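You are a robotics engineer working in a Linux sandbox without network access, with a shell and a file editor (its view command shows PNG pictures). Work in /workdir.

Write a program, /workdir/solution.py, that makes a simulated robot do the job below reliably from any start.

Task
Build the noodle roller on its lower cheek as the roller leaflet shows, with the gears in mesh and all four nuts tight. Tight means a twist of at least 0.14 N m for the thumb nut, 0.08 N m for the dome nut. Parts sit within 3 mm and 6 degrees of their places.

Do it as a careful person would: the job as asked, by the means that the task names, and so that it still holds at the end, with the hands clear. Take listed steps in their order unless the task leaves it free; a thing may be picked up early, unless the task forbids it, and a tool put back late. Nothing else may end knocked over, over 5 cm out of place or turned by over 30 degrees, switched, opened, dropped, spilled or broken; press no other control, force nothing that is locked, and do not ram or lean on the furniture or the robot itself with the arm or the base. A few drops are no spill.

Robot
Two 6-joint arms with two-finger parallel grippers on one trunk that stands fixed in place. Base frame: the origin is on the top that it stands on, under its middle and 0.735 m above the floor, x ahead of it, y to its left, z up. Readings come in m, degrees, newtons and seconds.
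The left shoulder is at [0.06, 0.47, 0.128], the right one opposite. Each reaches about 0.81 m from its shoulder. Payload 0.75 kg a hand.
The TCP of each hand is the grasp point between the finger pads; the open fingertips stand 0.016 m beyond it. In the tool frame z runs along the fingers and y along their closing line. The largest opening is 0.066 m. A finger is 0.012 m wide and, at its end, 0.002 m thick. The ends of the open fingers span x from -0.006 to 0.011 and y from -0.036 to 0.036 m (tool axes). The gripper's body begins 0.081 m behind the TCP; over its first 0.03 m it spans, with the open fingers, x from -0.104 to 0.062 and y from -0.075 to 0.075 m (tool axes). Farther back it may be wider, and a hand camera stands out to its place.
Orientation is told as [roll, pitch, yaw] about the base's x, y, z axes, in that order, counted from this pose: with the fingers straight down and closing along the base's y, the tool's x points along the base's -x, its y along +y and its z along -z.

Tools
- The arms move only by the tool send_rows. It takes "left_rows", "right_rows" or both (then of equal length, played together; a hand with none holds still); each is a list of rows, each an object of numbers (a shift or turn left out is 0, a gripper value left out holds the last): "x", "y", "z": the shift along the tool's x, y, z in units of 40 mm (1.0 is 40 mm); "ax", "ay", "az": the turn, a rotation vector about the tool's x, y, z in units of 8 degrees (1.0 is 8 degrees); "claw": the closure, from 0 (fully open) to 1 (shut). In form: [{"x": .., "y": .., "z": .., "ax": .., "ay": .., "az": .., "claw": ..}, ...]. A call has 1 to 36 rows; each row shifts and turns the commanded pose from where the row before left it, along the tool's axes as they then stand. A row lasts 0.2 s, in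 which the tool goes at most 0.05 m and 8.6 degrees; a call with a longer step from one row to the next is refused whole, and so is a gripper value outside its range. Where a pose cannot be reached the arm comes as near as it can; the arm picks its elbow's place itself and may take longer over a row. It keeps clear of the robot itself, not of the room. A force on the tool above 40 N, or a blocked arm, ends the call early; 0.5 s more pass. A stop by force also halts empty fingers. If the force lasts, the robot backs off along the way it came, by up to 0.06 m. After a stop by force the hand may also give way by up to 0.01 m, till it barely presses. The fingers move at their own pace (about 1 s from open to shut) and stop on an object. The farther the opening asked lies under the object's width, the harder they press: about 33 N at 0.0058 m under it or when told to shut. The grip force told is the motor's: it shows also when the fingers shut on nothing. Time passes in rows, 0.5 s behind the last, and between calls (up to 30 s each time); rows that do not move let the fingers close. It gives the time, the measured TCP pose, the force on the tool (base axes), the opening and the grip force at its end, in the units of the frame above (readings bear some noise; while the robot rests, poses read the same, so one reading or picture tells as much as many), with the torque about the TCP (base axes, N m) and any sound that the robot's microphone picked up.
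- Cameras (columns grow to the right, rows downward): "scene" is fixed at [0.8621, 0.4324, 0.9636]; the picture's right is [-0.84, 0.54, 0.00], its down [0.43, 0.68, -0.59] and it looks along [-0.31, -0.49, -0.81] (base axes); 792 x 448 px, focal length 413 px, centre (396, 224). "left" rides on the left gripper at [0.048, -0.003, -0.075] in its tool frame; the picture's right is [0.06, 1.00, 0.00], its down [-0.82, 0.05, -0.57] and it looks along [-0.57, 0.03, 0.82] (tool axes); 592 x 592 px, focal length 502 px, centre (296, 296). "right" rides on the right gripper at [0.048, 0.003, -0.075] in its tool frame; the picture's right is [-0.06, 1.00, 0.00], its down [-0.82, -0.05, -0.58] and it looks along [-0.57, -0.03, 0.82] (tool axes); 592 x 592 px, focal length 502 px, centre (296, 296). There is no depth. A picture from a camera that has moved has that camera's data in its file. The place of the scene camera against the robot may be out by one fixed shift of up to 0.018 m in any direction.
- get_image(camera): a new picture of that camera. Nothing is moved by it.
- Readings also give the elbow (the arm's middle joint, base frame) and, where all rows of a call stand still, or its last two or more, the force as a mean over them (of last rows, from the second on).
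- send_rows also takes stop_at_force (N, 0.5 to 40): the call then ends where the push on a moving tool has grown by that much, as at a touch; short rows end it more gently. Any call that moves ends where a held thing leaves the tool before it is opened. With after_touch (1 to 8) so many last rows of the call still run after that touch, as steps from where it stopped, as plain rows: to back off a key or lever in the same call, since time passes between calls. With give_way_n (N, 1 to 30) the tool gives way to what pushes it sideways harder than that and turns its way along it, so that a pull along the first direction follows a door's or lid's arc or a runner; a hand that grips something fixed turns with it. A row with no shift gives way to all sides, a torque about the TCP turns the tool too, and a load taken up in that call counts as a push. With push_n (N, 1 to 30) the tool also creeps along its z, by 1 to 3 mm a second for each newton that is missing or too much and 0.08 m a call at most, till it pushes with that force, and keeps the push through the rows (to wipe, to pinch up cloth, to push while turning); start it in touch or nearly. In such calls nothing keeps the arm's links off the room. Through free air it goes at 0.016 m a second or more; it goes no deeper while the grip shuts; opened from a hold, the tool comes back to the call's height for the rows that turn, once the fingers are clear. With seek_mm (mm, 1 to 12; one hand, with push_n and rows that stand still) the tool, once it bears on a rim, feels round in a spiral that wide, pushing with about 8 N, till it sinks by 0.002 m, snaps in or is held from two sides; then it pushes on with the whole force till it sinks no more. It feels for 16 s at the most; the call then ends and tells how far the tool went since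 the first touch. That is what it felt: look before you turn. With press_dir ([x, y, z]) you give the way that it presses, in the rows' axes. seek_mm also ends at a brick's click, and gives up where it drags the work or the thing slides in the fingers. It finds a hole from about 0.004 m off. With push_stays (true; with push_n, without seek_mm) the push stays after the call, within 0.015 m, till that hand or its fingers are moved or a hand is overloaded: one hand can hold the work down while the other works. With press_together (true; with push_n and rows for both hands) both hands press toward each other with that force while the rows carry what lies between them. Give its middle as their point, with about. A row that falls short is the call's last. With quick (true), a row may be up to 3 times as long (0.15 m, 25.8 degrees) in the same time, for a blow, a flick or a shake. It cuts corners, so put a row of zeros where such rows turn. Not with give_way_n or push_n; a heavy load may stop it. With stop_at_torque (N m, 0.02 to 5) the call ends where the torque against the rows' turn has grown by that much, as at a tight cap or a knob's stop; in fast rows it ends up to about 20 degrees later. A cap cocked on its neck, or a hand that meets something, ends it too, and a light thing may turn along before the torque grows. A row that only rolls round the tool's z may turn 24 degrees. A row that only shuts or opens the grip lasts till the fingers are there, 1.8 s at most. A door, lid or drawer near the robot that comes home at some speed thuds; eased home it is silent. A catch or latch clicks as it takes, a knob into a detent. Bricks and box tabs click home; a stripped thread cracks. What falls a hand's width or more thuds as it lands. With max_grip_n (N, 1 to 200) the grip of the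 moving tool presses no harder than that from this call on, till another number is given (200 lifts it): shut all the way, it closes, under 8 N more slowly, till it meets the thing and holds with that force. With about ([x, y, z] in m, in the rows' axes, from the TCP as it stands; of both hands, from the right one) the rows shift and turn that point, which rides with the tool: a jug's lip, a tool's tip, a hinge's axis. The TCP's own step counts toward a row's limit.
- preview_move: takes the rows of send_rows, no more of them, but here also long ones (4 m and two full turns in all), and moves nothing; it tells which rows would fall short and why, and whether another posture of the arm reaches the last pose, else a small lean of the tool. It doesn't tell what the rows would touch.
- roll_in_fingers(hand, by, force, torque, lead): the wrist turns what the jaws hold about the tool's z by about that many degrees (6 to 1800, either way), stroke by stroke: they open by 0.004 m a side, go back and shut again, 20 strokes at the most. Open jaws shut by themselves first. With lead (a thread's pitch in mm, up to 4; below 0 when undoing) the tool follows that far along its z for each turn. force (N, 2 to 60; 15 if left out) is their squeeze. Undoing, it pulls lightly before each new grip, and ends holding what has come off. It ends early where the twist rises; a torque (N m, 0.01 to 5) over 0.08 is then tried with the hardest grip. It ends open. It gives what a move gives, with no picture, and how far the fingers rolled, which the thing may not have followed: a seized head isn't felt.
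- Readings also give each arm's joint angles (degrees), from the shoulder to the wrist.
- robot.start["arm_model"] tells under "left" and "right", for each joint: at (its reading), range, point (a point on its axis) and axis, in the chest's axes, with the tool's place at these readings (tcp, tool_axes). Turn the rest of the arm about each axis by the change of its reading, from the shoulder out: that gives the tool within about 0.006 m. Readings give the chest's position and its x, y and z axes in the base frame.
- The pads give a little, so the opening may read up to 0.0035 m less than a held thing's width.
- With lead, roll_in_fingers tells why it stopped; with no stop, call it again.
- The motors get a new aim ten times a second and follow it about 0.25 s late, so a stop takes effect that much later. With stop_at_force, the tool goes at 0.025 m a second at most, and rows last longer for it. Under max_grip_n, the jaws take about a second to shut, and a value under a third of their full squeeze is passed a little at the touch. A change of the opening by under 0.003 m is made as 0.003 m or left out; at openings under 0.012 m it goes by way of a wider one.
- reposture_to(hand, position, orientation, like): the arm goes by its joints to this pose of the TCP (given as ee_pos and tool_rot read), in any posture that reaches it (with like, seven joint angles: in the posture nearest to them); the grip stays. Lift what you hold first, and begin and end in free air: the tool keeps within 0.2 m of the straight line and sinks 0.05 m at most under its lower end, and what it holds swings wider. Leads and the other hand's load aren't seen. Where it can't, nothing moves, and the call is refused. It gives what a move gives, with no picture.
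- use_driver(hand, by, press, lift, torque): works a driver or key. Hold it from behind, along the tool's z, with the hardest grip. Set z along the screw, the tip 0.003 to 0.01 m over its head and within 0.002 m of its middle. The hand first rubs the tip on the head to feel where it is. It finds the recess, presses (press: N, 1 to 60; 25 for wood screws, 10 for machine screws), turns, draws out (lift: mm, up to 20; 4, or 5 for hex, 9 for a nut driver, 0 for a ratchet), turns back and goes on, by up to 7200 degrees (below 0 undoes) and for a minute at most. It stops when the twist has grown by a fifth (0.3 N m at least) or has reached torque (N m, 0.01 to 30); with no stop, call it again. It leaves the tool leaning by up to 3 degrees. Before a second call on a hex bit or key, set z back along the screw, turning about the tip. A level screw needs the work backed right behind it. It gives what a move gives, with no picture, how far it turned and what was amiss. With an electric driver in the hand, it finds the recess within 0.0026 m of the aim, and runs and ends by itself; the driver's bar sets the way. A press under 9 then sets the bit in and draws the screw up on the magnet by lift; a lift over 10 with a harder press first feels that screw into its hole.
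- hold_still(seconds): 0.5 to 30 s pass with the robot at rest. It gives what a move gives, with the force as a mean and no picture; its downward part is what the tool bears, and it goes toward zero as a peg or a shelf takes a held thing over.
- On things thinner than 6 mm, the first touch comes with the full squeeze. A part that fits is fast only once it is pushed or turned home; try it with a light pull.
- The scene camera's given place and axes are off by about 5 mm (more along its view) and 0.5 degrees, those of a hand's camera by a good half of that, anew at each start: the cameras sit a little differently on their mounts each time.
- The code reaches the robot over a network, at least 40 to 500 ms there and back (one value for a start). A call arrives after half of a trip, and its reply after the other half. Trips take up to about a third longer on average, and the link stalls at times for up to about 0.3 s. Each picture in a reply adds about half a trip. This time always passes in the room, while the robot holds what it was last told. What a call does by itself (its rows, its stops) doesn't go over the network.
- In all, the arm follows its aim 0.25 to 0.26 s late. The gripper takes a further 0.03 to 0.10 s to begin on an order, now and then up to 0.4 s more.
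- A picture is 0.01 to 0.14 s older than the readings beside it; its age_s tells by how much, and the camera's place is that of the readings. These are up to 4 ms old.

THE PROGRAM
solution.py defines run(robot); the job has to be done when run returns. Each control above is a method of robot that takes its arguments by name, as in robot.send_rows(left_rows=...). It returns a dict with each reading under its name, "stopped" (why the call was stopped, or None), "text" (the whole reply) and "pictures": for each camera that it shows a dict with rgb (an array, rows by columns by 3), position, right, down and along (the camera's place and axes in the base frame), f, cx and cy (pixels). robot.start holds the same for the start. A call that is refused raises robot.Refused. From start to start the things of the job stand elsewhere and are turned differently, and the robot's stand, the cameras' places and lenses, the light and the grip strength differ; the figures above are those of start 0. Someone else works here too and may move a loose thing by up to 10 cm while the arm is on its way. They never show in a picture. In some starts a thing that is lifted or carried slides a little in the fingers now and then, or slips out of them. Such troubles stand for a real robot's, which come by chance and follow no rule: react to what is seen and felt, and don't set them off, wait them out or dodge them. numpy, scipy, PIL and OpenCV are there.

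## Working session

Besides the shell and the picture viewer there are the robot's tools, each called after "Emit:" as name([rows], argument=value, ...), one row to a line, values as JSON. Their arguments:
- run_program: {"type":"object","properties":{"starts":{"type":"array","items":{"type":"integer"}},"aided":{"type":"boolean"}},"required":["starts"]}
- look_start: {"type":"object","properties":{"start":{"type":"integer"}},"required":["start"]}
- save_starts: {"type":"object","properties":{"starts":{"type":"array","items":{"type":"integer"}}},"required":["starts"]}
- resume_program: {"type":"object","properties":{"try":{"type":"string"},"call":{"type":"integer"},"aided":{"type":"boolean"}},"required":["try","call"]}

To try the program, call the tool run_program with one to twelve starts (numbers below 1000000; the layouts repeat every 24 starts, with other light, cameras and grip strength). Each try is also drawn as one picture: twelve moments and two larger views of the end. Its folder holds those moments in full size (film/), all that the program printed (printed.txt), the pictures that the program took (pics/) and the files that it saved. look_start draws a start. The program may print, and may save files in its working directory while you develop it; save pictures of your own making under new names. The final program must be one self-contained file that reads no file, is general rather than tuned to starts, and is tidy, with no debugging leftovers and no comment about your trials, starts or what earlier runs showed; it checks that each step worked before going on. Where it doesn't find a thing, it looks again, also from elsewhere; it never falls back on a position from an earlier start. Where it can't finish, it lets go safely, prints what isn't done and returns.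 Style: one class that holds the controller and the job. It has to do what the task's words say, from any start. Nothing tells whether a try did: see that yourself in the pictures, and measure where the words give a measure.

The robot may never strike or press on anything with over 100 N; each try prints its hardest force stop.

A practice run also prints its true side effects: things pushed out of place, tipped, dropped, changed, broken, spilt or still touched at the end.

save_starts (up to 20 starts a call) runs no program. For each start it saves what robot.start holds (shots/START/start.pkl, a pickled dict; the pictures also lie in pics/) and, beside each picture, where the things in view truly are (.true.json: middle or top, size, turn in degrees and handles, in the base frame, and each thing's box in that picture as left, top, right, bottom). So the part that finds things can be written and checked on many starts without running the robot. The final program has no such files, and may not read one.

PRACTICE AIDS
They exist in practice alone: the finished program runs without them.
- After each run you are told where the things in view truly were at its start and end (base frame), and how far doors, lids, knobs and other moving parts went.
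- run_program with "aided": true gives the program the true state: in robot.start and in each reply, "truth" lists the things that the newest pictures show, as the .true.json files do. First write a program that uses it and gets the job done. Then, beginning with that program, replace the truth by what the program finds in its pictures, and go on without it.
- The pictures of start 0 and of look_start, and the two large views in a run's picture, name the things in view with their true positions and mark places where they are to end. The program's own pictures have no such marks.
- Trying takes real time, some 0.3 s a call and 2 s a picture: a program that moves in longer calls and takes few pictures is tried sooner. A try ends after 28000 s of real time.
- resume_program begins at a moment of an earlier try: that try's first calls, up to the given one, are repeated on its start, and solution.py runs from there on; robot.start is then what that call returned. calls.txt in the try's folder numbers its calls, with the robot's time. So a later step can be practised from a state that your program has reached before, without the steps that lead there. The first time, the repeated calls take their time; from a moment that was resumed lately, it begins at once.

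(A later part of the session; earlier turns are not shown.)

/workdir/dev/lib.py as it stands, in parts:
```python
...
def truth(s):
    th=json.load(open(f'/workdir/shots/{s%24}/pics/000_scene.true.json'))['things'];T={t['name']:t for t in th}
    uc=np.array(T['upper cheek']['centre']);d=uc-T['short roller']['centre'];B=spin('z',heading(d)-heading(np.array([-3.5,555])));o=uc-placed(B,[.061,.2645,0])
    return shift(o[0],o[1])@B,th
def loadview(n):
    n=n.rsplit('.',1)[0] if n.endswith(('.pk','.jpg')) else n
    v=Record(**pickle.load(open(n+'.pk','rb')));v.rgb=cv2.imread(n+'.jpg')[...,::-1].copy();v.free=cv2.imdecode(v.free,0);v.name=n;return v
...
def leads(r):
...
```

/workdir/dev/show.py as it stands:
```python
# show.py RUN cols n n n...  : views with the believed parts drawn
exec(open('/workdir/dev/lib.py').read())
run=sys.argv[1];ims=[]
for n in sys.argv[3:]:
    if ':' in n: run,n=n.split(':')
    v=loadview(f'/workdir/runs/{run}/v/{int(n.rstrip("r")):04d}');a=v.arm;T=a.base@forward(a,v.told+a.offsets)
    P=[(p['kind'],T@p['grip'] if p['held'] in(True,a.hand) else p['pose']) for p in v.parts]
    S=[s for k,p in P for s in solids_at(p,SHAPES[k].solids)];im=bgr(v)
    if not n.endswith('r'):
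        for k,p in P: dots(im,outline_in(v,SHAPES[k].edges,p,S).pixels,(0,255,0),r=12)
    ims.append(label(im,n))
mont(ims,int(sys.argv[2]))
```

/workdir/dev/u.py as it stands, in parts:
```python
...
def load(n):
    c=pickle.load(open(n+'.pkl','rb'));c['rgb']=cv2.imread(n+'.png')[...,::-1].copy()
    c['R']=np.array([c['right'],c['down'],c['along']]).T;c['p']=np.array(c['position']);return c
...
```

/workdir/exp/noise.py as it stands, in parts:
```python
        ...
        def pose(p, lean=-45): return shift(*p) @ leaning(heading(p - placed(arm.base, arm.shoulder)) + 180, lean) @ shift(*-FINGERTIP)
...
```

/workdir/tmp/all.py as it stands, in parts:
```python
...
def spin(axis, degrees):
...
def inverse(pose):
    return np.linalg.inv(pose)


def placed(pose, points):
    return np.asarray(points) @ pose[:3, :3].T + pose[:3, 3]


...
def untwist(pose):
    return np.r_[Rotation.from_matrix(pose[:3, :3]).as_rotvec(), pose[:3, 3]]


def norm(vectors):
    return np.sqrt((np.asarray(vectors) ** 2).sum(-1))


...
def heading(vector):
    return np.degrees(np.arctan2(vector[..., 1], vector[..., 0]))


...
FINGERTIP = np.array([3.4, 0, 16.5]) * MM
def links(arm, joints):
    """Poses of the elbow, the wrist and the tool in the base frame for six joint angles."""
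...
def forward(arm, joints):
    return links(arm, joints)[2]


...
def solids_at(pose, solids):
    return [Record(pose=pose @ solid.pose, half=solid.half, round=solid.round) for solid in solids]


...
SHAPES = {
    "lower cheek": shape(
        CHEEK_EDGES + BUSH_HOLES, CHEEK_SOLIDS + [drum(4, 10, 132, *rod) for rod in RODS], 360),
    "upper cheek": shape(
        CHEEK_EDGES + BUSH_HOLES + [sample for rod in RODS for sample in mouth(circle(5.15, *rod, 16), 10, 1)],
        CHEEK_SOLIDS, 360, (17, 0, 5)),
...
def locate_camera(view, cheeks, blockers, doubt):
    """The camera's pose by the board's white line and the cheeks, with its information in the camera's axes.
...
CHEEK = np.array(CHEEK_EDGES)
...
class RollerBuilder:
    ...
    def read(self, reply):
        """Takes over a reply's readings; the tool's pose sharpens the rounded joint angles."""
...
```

View /workdir/tmp/a.jpg

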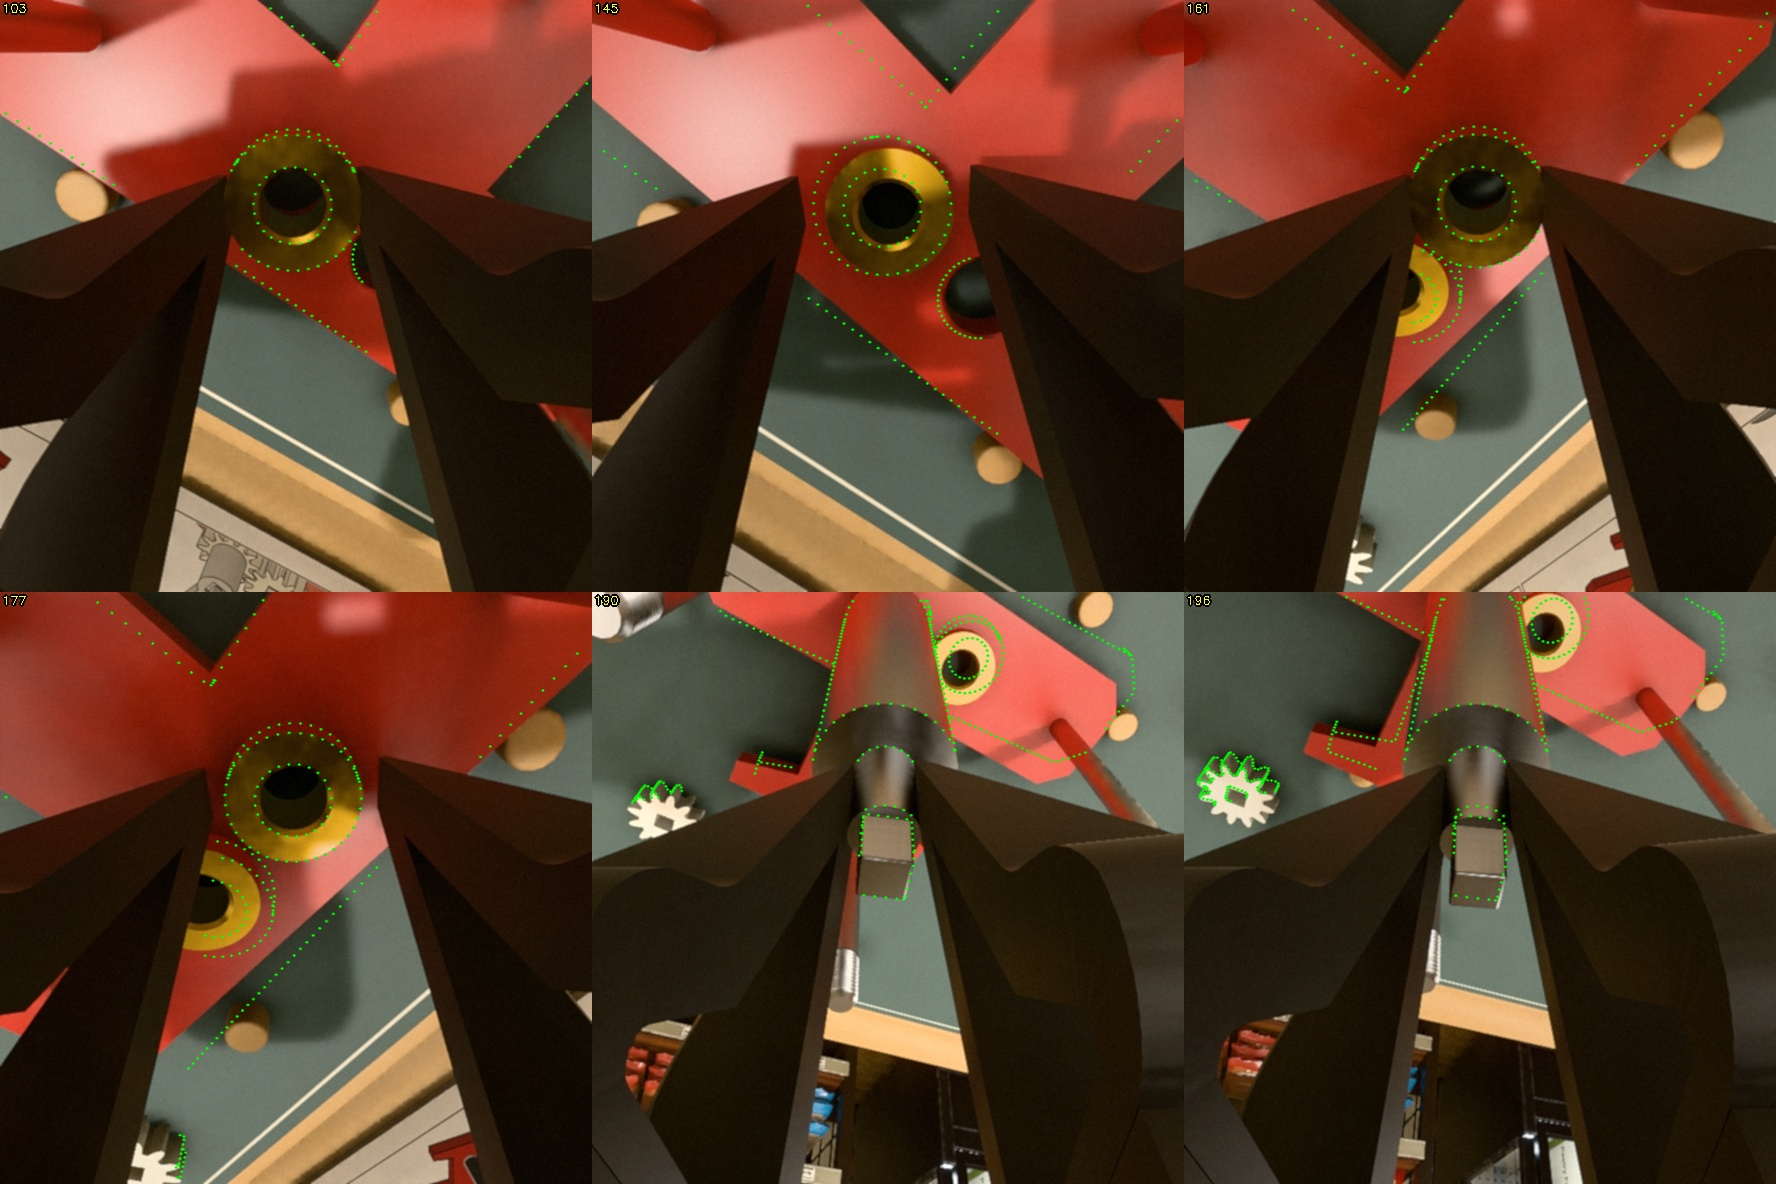

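```bash
cd /workdir && cat > tmp/t1.py <<'EOF'
exec(open('/workdir/dev/lib.py').read())
for run,ns in (('014_start10',[109,120,123,137,144,147,163,168,171,186,195,198,214,225,241,266]),('014_start21',[108,122,125,141]),('014_start13',[103,110,118,122,137,142,145,161,177,190,196])):
  for n in ns:
    v=loadview(f'/workdir/runs/{run}/v/{n:04d}');a=v.arm;T=a.base@forward(a,v.told+a.offsets)
    P=[(p['kind'],T@p['grip'] if p['held'] else p['pose']) for p in v.parts];held=[p['kind'] for p in v.parts if p['held']]
    S=[s for k,p in P for s in solids_at(p,SHAPES[k].solids)]
    v0=v.pose
    for _ in range(2): v.pose,info=locate_camera(v,[P[0][1]],S,2)
    D=v.pose@inverse(v0);tip=placed(T,FINGERTIP);A=spin('z',heading(tip-placed(a.base,a.shoulder)))[:3,:3]
    print(run[-2:],n,held,'rot',np.degrees(untwist(D)[:3])@A,'tip',(placed(D,tip)-tip)@A*1e3,'org',D[:3,3]@A*1e3,'sd',np.sqrt(np.diag(inverse(info+np.eye(6))))*np.repeat([57,1e3],3))
EOF
python3 tmp/t1.py; python3 dev/show.py 014_start10 3 137 163 186 214 307 349
```

```text
10 109 ['bush'] rot [-0.02  0.11 -0.01] tip [ 0.04 -0.03 -0.16] org [-0.03 -0.04 -0.14] sd [0.19 1.23 0.25 2.74 0.47 0.7 ]
10 120 ['bush'] rot [ 0.06  0.1  -0.01] tip [-0.05 -0.24 -0.08] org [-0.09 -0.21 -0.07] sd [10.28  8.29  5.63 16.82 21.78  1.79]
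10 123 [] rot [ 0.01  0.16 -0.13] tip [-0.06 -0.1  -0.05] org [-0.15 -0.07 -0.02] sd [0.15 0.45 0.12 1.02 0.35 0.4 ]
10 137 ['bush'] rot [-0.18  0.23 -0.02] tip [-0.08  0.07  0.08] org [-0.22 -0.04 -0.01] sd [0.29 0.65 0.14 1.46 0.68 0.4 ]
10 144 ['bush'] rot [-0.2   0.03 -0.08] tip [-0.09 -0.06  0.12] org [-0.08 -0.15  0.08] sd [0.21 0.57 0.13 1.2  0.47 0.43]
10 147 [] rot [-0.22  0.14 -0.05] tip [-0.5  -0.24  0.2 ] org [-0.55 -0.34  0.13] sd [0.21 0.54 0.12 1.12 0.47 0.39]
10 163 ['short roller'] rot [-0.    0.19 -0.06] tip [-0.    0.31 -0.3 ] org [-0.44  0.29 -0.33] sd [0.13 0.59 0.23 2.67 0.69 0.33]
10 168 ['short roller'] rot [ 0.13  0.08 -0.01] tip [-0.02 -0.04  0.1 ] org [-0.17  0.23  0.12] sd [0.2  0.93 0.36 3.92 1.04 0.49]
10 171 [] rot [ 0.08  0.13 -0.01] tip [-0.16  0.   -0.03] org [-0.44  0.17 -0.04] sd [0.13 0.59 0.23 2.49 0.68 0.38]
10 186 ['long roller'] rot [ 0.06  0.01 -0.12] tip [0.06 0.17 0.01] org [0.02 0.33 0.  ] sd [0.51 0.19 0.2  0.88 1.87 0.8 ]
10 195 ['long roller'] rot [ 0.04  0.05 -0.07] tip [ 0.24  0.22 -0.11] org [ 0.12  0.33 -0.11] sd [0.46 0.17 0.18 0.72 1.6  0.69]
10 198 [] rot [ 0.    0.17 -0.07] tip [-7.41 -5.86 -0.08] org [-7.78 -5.84 -0.04] sd [0.63 0.2  0.24 0.86 2.08 0.87]
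10 214 ['sleeve'] rot [-0.03  0.04 -0.06] tip [ 0.17  0.13 -0.21] org [-0.04  0.09 -0.15] sd [0.64 0.72 0.16 4.03 3.6  0.86]
10 225 ['sleeve'] rot [-0.23 -0.    0.15] tip [-0.39  0.3  -0.2 ] org [-0.31 -0.27 -0.07] sd [0.31 0.45 0.19 1.74 1.11 0.42]
10 241 ['sleeve'] rot [ 0.02  0.06 -0.04] tip [-0.03 -0.35  0.06] org [-0.23 -0.29  0.04] sd [0.09 0.1  0.1  0.76 0.65 0.38]
10 266 ['sleeve'] rot [-0.03  0.09 -0.12] tip [ 0.06 -0.12 -0.33] org [-0.19 -0.12 -0.28] sd [0.37 0.43 0.59 4.17 3.48 2.26]
21 108 ['bush'] rot [-0.18  0.15  0.09] tip [-1.16 -0.71 -0.22] org [-1.23 -0.83 -0.18] sd [0.27 0.51 0.18 1.26 0.7  1.76]
21 122 ['bush'] rot [ 0.07  0.18 -0.08] tip [-0.79 -0.72 -0.1 ] org [-0.88 -0.67 -0.07] sd [1.43 1.33 0.4  3.63 3.32 9.57]
21 125 [] rot [-0.08  0.13 -0.32] tip [ 0.5  -0.85 -0.92] org [ 0.39 -0.81 -0.88] sd [0.16 0.57 0.14 1.38 0.42 0.51]
21 141 ['bush'] rot [ 0.05  0.47 -0.57] tip [ 0.86 -0.8  -0.51] org [ 0.41 -0.84 -0.59] sd [0.25 0.25 0.12 0.65 0.68 0.17]
13 103 ['bush'] rot [ 0.34 -0.   -0.14] tip [-0.6  -0.98 -1.05] org [-0.61 -0.72 -1.1 ] sd [0.24 0.64 0.12 1.34 0.46 0.31]
13 110 ['bush'] rot [ 1.22 -0.36  0.23] tip [-0.87 -0.29 -0.77] org [-0.67  0.22 -1.01] sd [0.31 0.63 0.12 1.16 0.53 0.26]
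13 118 ['bush'] rot [1.88 0.6  1.08] tip [-0.67 -0.8  -1.13] org [-0.87 -0.02 -1.22] sd [0.35 0.63 0.13 1.24 0.63 0.28]
13 122 ['bush'] rot [1.71 0.7  1.18] tip [-0.6  -0.66 -1.24] org [-0.87 -0.06 -1.21] sd [0.32 0.53 0.12 1.06 0.59 0.27]
13 137 ['bush'] rot [0.5  1.16 2.01] tip [-4.34 -2.76 -0.82] org [-4.74 -3.09 -0.53] sd [0.4  1.83 0.14 3.79 0.83 0.93]
13 142 ['bush'] rot [ 0.24 -0.14  2.18] tip [-1.4  -1.51  3.46] org [-1.11 -2.07  3.39] sd [ 1.34 11.94  0.24 25.55  3.65  6.85]
13 145 [] rot [-0.28  0.13  0.  ] tip [-0.79 -0.49 -0.91] org [-0.87 -0.65 -0.85] sd [ 0.82  7.06  1.07 14.82  1.33  8.38]
13 161 ['bush'] rot [1.7  1.65 0.07] tip [ 4.13  3.34 -5.35] org [ 3.04  4.46 -5.3 ] sd [4.78 4.01 2.19 4.95 8.04 1.25]
13 177 [] rot [1.41 1.6  0.21] tip [-0.83 -0.14 -4.03] org [-1.59  0.53 -4.07] sd [ 10.63   9.32   5.56 601.02 691.93 400.05]
13 190 ['short roller'] rot [0.24 0.02 0.39] tip [-1.75 -0.36  1.23] org [-1.88  0.3   1.28] sd [0.4  1.39 0.55 6.22 2.1  1.41]
13 196 ['short roller'] rot [-0.05 -0.21  0.67] tip [-2.49  0.93 -0.24] org [-2.13  0.85 -0.23] sd [0.52 1.48 0.62 6.61 2.64 2.43]
```

View /workdir/tmp/a.jpg

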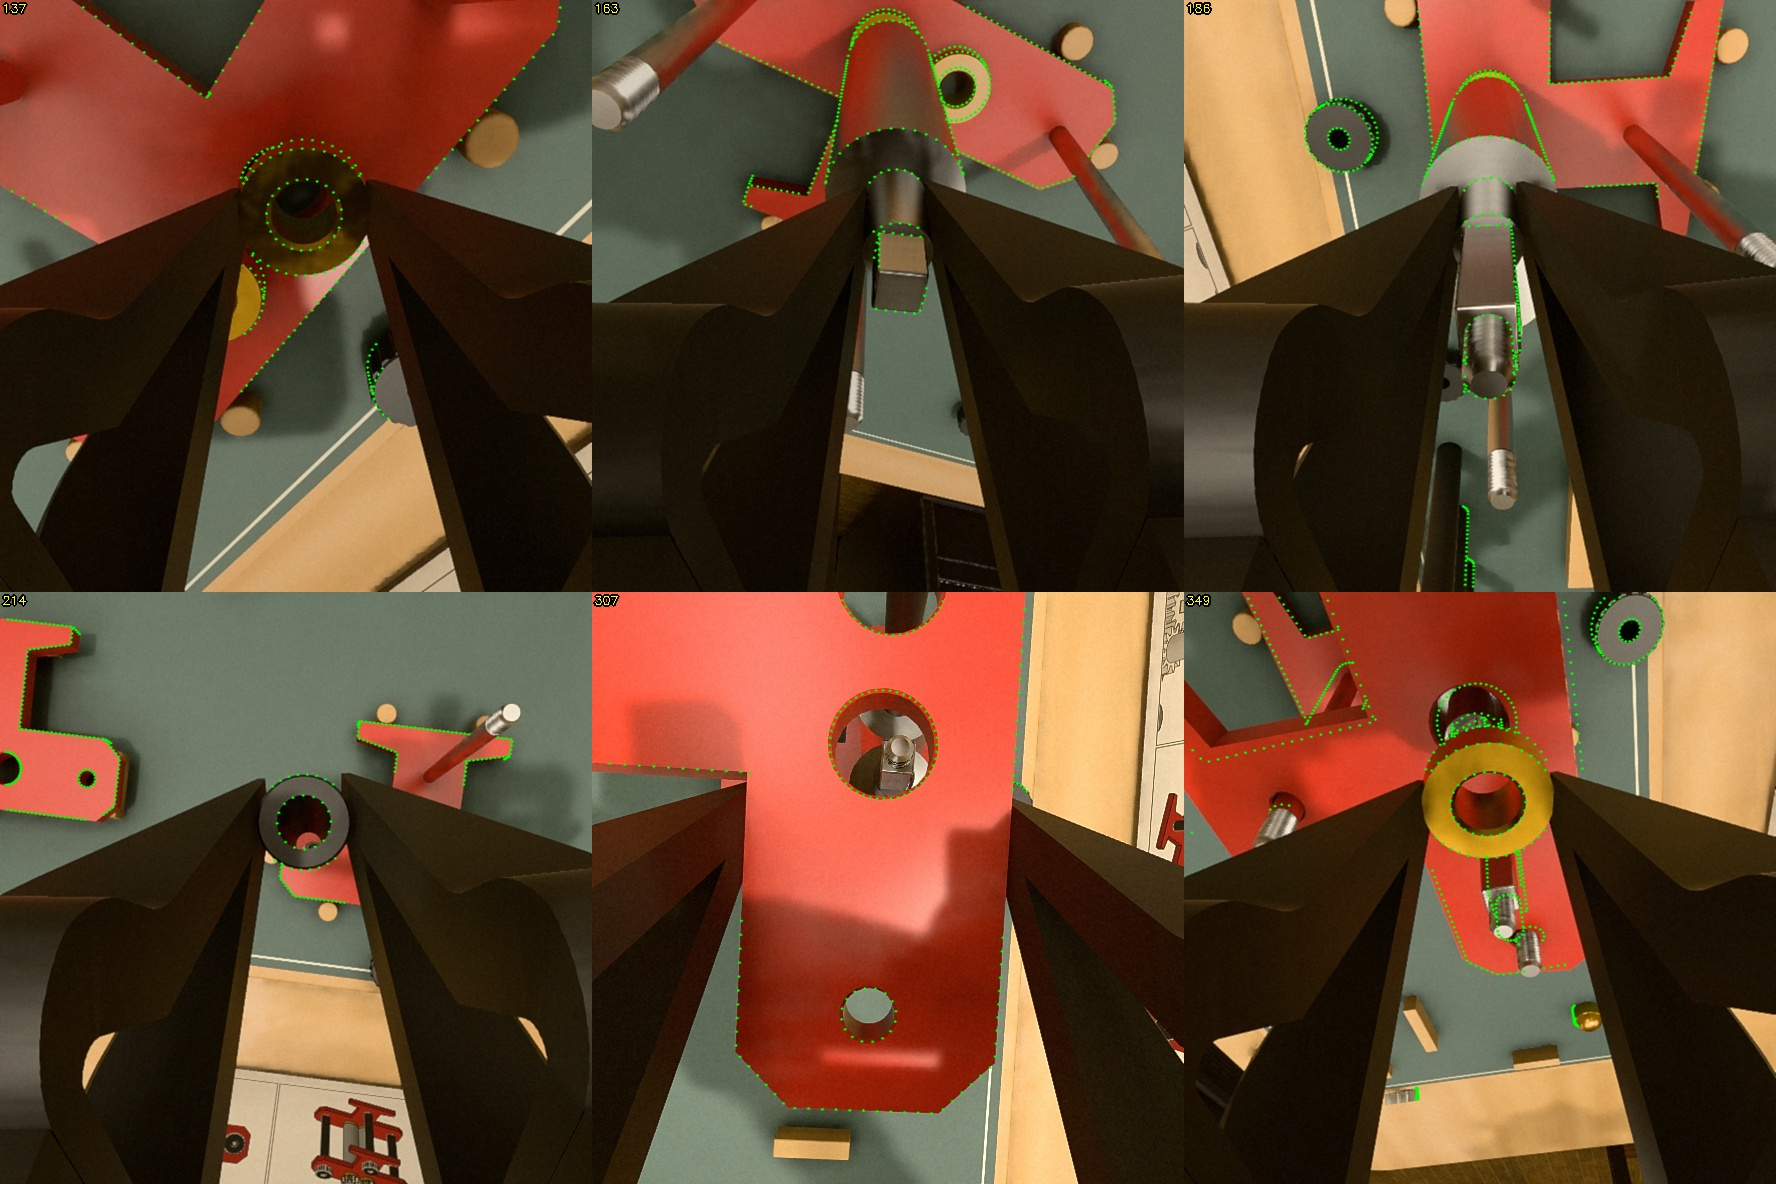

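```bash
cd /workdir && tail -c 3000 runs/014_start13/printed.txt; ls runs/014_start13/film | head -20; head -c 1500 shots/13/pics/000_scene.true.json
```

```text
00_0s.png
01_21s.png
02_64s.png
03_86s.png
04_115s.png
05_160s.png
06_224s.png
07_278s.png
08_346s.png
09_431s.png
10_607s.png
11_678s.png
{"time_s": 0.0, "things": [{"name": "bush", "centre": [0.569, -0.207, 0.02], "size": [0.025, 0.025, 0.016], "yaw": -103.0, "tilt": 0, "foot_top_z": [0.012, 0.028], "box": [345, 368, 363, 387]}, {"name": "bush", "centre": [0.577, -0.024, 0.02], "size": [0.025, 0.025, 0.016], "yaw": -68.0, "tilt": 0, "foot_top_z": [0.012, 0.028], "box": [407, 286, 423, 302]}, {"name": "bush", "centre": [0.497, -0.2, 0.02], "size": [0.025, 0.025, 0.016], "yaw": -102.0, "tilt": 0, "foot_top_z": [0.012, 0.028], "box": [304, 346, 322, 364]}, {"name": "upper cheek", "centre": [0.465, 0.219, 0.031], "size": [0.164, 0.11, 0.01], "yaw": 87.0, "tilt": 0, "foot_top_z": [0.026, 0.036], "box": [371, 161, 451, 214]}, {"name": "bush", "centre": [0.393, -0.255, 0.02], "size": [0.025, 0.025, 0.016], "yaw": -48.0, "tilt": 0, "foot_top_z": [0.012, 0.028], "box": [221, 348, 240, 366]}, {"name": "spacer sleeve", "centre": [0.348, -0.231, 0.062], "size": [0.016, 0.016, 0.099], "yaw": 87.0, "tilt": 0, "foot_top_z": [0.012, 0.111], "box": [199, 289, 223, 343]}, {"name": "short roller", "centre": [0.438, -0.336, 0.081], "size": [0.028, 0.028, 0.134], "yaw": 87.0, "tilt": 0, "foot_top_z": [0.014, 0.148], "box": [195, 349, 230, 420]}, {"name": "spacer sleeve", "centre": [0.343, -0.351, 0.062], "size": [0.016, 0.016, 0.099], "yaw": 87.0, "tilt": 0, "foot_top_z": [0.012, 0.111], "box": [132, 348, 164, 404]}, {"name": "gear", "centre": [0.364, 0.081, 0.017], "size": [0.033, 0.033, 0.01], "yaw": 107.0, "tilt": 0, "foot_top_
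```

```bash
cd /workdir && python3 dev/show.py 014_start13 3 110 118 137 && python3 -c "
import cv2;i=cv2.imread('/workdir/tmp/a.jpg');cv2.imwrite('/workdir/tmp/a.jpg',i[:480])"
```

```text
(no output)
```

View /workdir/tmp/a.jpg

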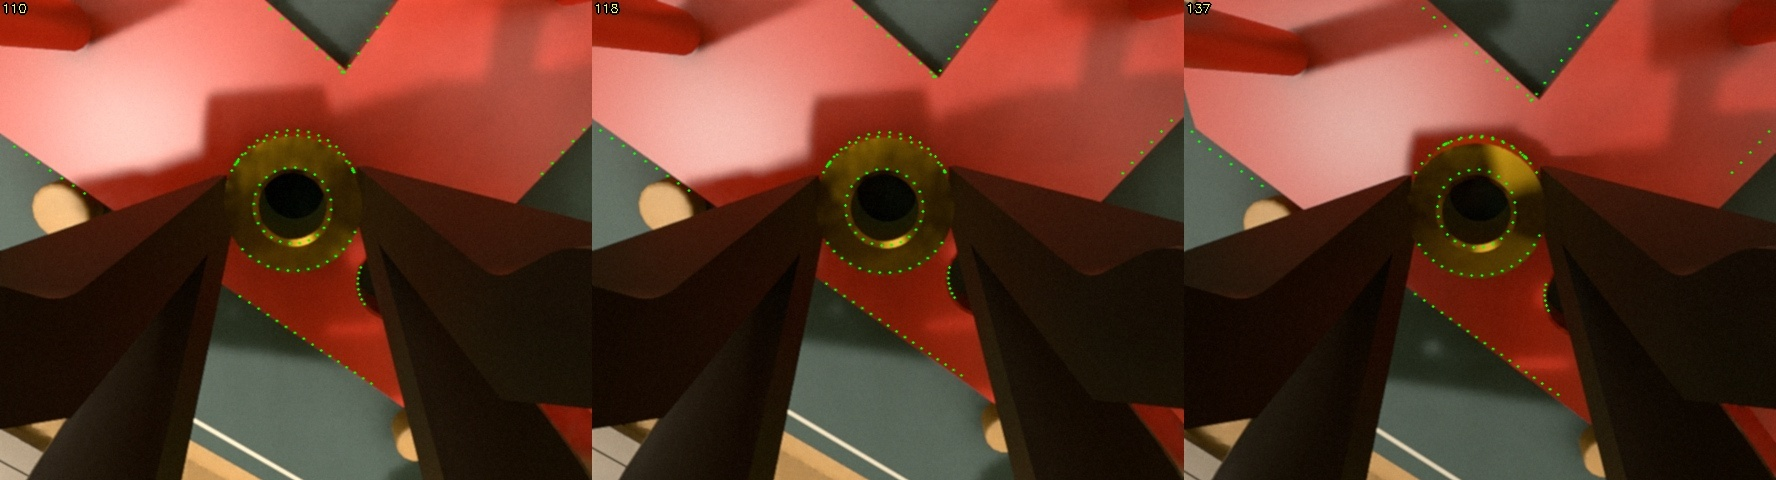

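```bash
cd /workdir
cat > tmp/t2.py <<'EOF'
exec(open('/workdir/dev/lib.py').read())
R=sorted(glob.glob('runs/009*')+glob.glob('runs/010*')+['runs/011_start13','runs/014_start10','runs/014_start21'])
D={r:leads(r) for r in R}
for j in (0,1,2,3,4,5):
  print('joint',j);CC=[]
  for r,X in D.items():
    A,b=[],[]
    for x in X:
        d=x.c[j]-x.c0[j];m=x.q[j]-x.q0[j]
        if x.h=='right' and abs(m)>.3 and d*m>0 and abs(d)>.05:
            s=np.sign(d);e,w,t=links(x.a,x.q);g=x.g[j]*100
            rad=lambda p:norm(p[:2]-x.a.shoulder[:2])
            A.append([1,g-{1:-.8,2:-.55}.get(j,0),s,s*(g-{1:-.8,2:-.55}.get(j,0))]);b.append(x.c[j]-x.q[j])
    A,b=np.array(A),np.array(b);c=least_squares(lambda c:np.r_[A@c-b,c*.01],np.zeros(4),loss='cauchy',f_scale=.15).x
    CC.append(np.r_[c,1.5*np.median(abs(A@c-b))])
    if j in(1,2) and ('014' in r or '011' in r): print(r,len(b),CC[-1],A[:,1].min(),A[:,1].max())
  print('mean',np.mean(CC,0),'sd',np.std(CC,0))
EOF
python3 tmp/t2.py
cat > tmp/t3.py <<'EOF'
exec(open('/workdir/dev/lib.py').read())
for s in range(24):
    K,_=truth(s);T={}
    for f in glob.glob(f'shots/{s}/pics/*.true.json'):
        for t in json.load(open(f))['things']: T[tuple(t['centre'])]=t
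    print(s,len(T),[(t['name'],t['tilt'],*(placed(inverse(K),t['centre'])[:2]*1e3).astype(int).tolist()) for t in T.values() if t['tilt']>3 and 'leaf' not in t['name'] and not(t['name']=='crank' and t['tilt']<20)])
EOF
python3 tmp/t3.py | sed "s/[',]//g"
```

```text
joint 0
mean [-0.06 -0.    0.2   0.    0.17] sd [0.06 0.   0.07 0.   0.05]
joint 1
runs/011_start13 36 [-0.95  1.49  0.63 -0.74  0.13] -0.06030162351915214 0.5082939127326813
runs/014_start10 79 [-1.11  1.63  0.67 -0.88  0.18] -0.1142100615335715 0.5161420866285413
runs/014_start21 29 [-1.03  2.28  0.57 -0.38  0.2 ] -0.23377971840617495 0.42714213863809825
mean [-1.01  1.67  0.67 -0.74  0.18] sd [0.09 0.4  0.1  0.53 0.05]
joint 2
runs/011_start13 42 [-0.48  1.72  0.49  0.6   0.19] -0.11924347735681262 0.057668987020709384
runs/014_start10 75 [-0.65  1.77  0.57 -0.16  0.27] -0.12086372534784362 0.12112551477384859
runs/014_start21 30 [-0.79  1.58  0.53  0.83  0.27] -0.11460961820484528 0.12478509203990362
mean [-0.63  1.19  0.59  0.64  0.25] sd [0.14 2.61 0.16 1.71 0.1 ]
joint 3
mean [0.02 2.93 0.17 0.17 0.13] sd [0.07 1.35 0.08 1.95 0.05]
joint 4
mean [0.02 1.7  0.14 0.06 0.19] sd [0.14 1.67 0.12 2.01 0.07]
joint 5
mean [0.01 0.   0.32 0.   0.22] sd [0.08 0.   0.12 0.   0.07]
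0 16 [(bush 76 263 -312) (crank 89 20 399) (thumb nut 52 -89 243)]
1 16 [(bush 75 263 -322) (thumb nut 180 139 423)]
2 16 [(bush 90 27 -392) (thumb nut 180 50 426) (thumb nut 90 1 390)]
3 16 [(crank 101 258 134)]
4 16 [(bush 180 -56 -422) (gear 47 253 327) (thumb nut 27 -90 246)]
5 16 [(bush 180 294 -236) (bush 66 127 -388) (bush 10 80 -390)]
6 16 [(bush 180 -109 -257)]
7 16 [(bush 67 -84 -341) (gear 41 -84 356)]
8 16 []
9 16 [(thumb nut 52 -3 387)]
10 16 [(gear 37 254 354) (gear 30 170 389)]
11 16 [(gear 41 4 383) (crank 89 283 230) (thumb nut 26 -90 292)]
12 16 []
13 16 [(thumb nut 90 -47 390)]
14 16 [(thumb nut 180 136 418)]
15 16 [(bush 180 297 -163) (crank 25 -82 249)]
16 16 [(crank 28 -54 379)]
17 16 []
18 16 [(thumb nut 90 42 394)]
19 16 [(bush 180 298 -189) (crank 89 267 357)]
20 16 []
21 16 [(thumb nut 29 60 390)]
22 16 [(gear 32 260 13) (thumb nut 29 213 391) (thumb nut 54 -89 373)]
23 16 [(gear 25 263 205) (gear 40 256 -39) (thumb nut 46 -24 389)]
```

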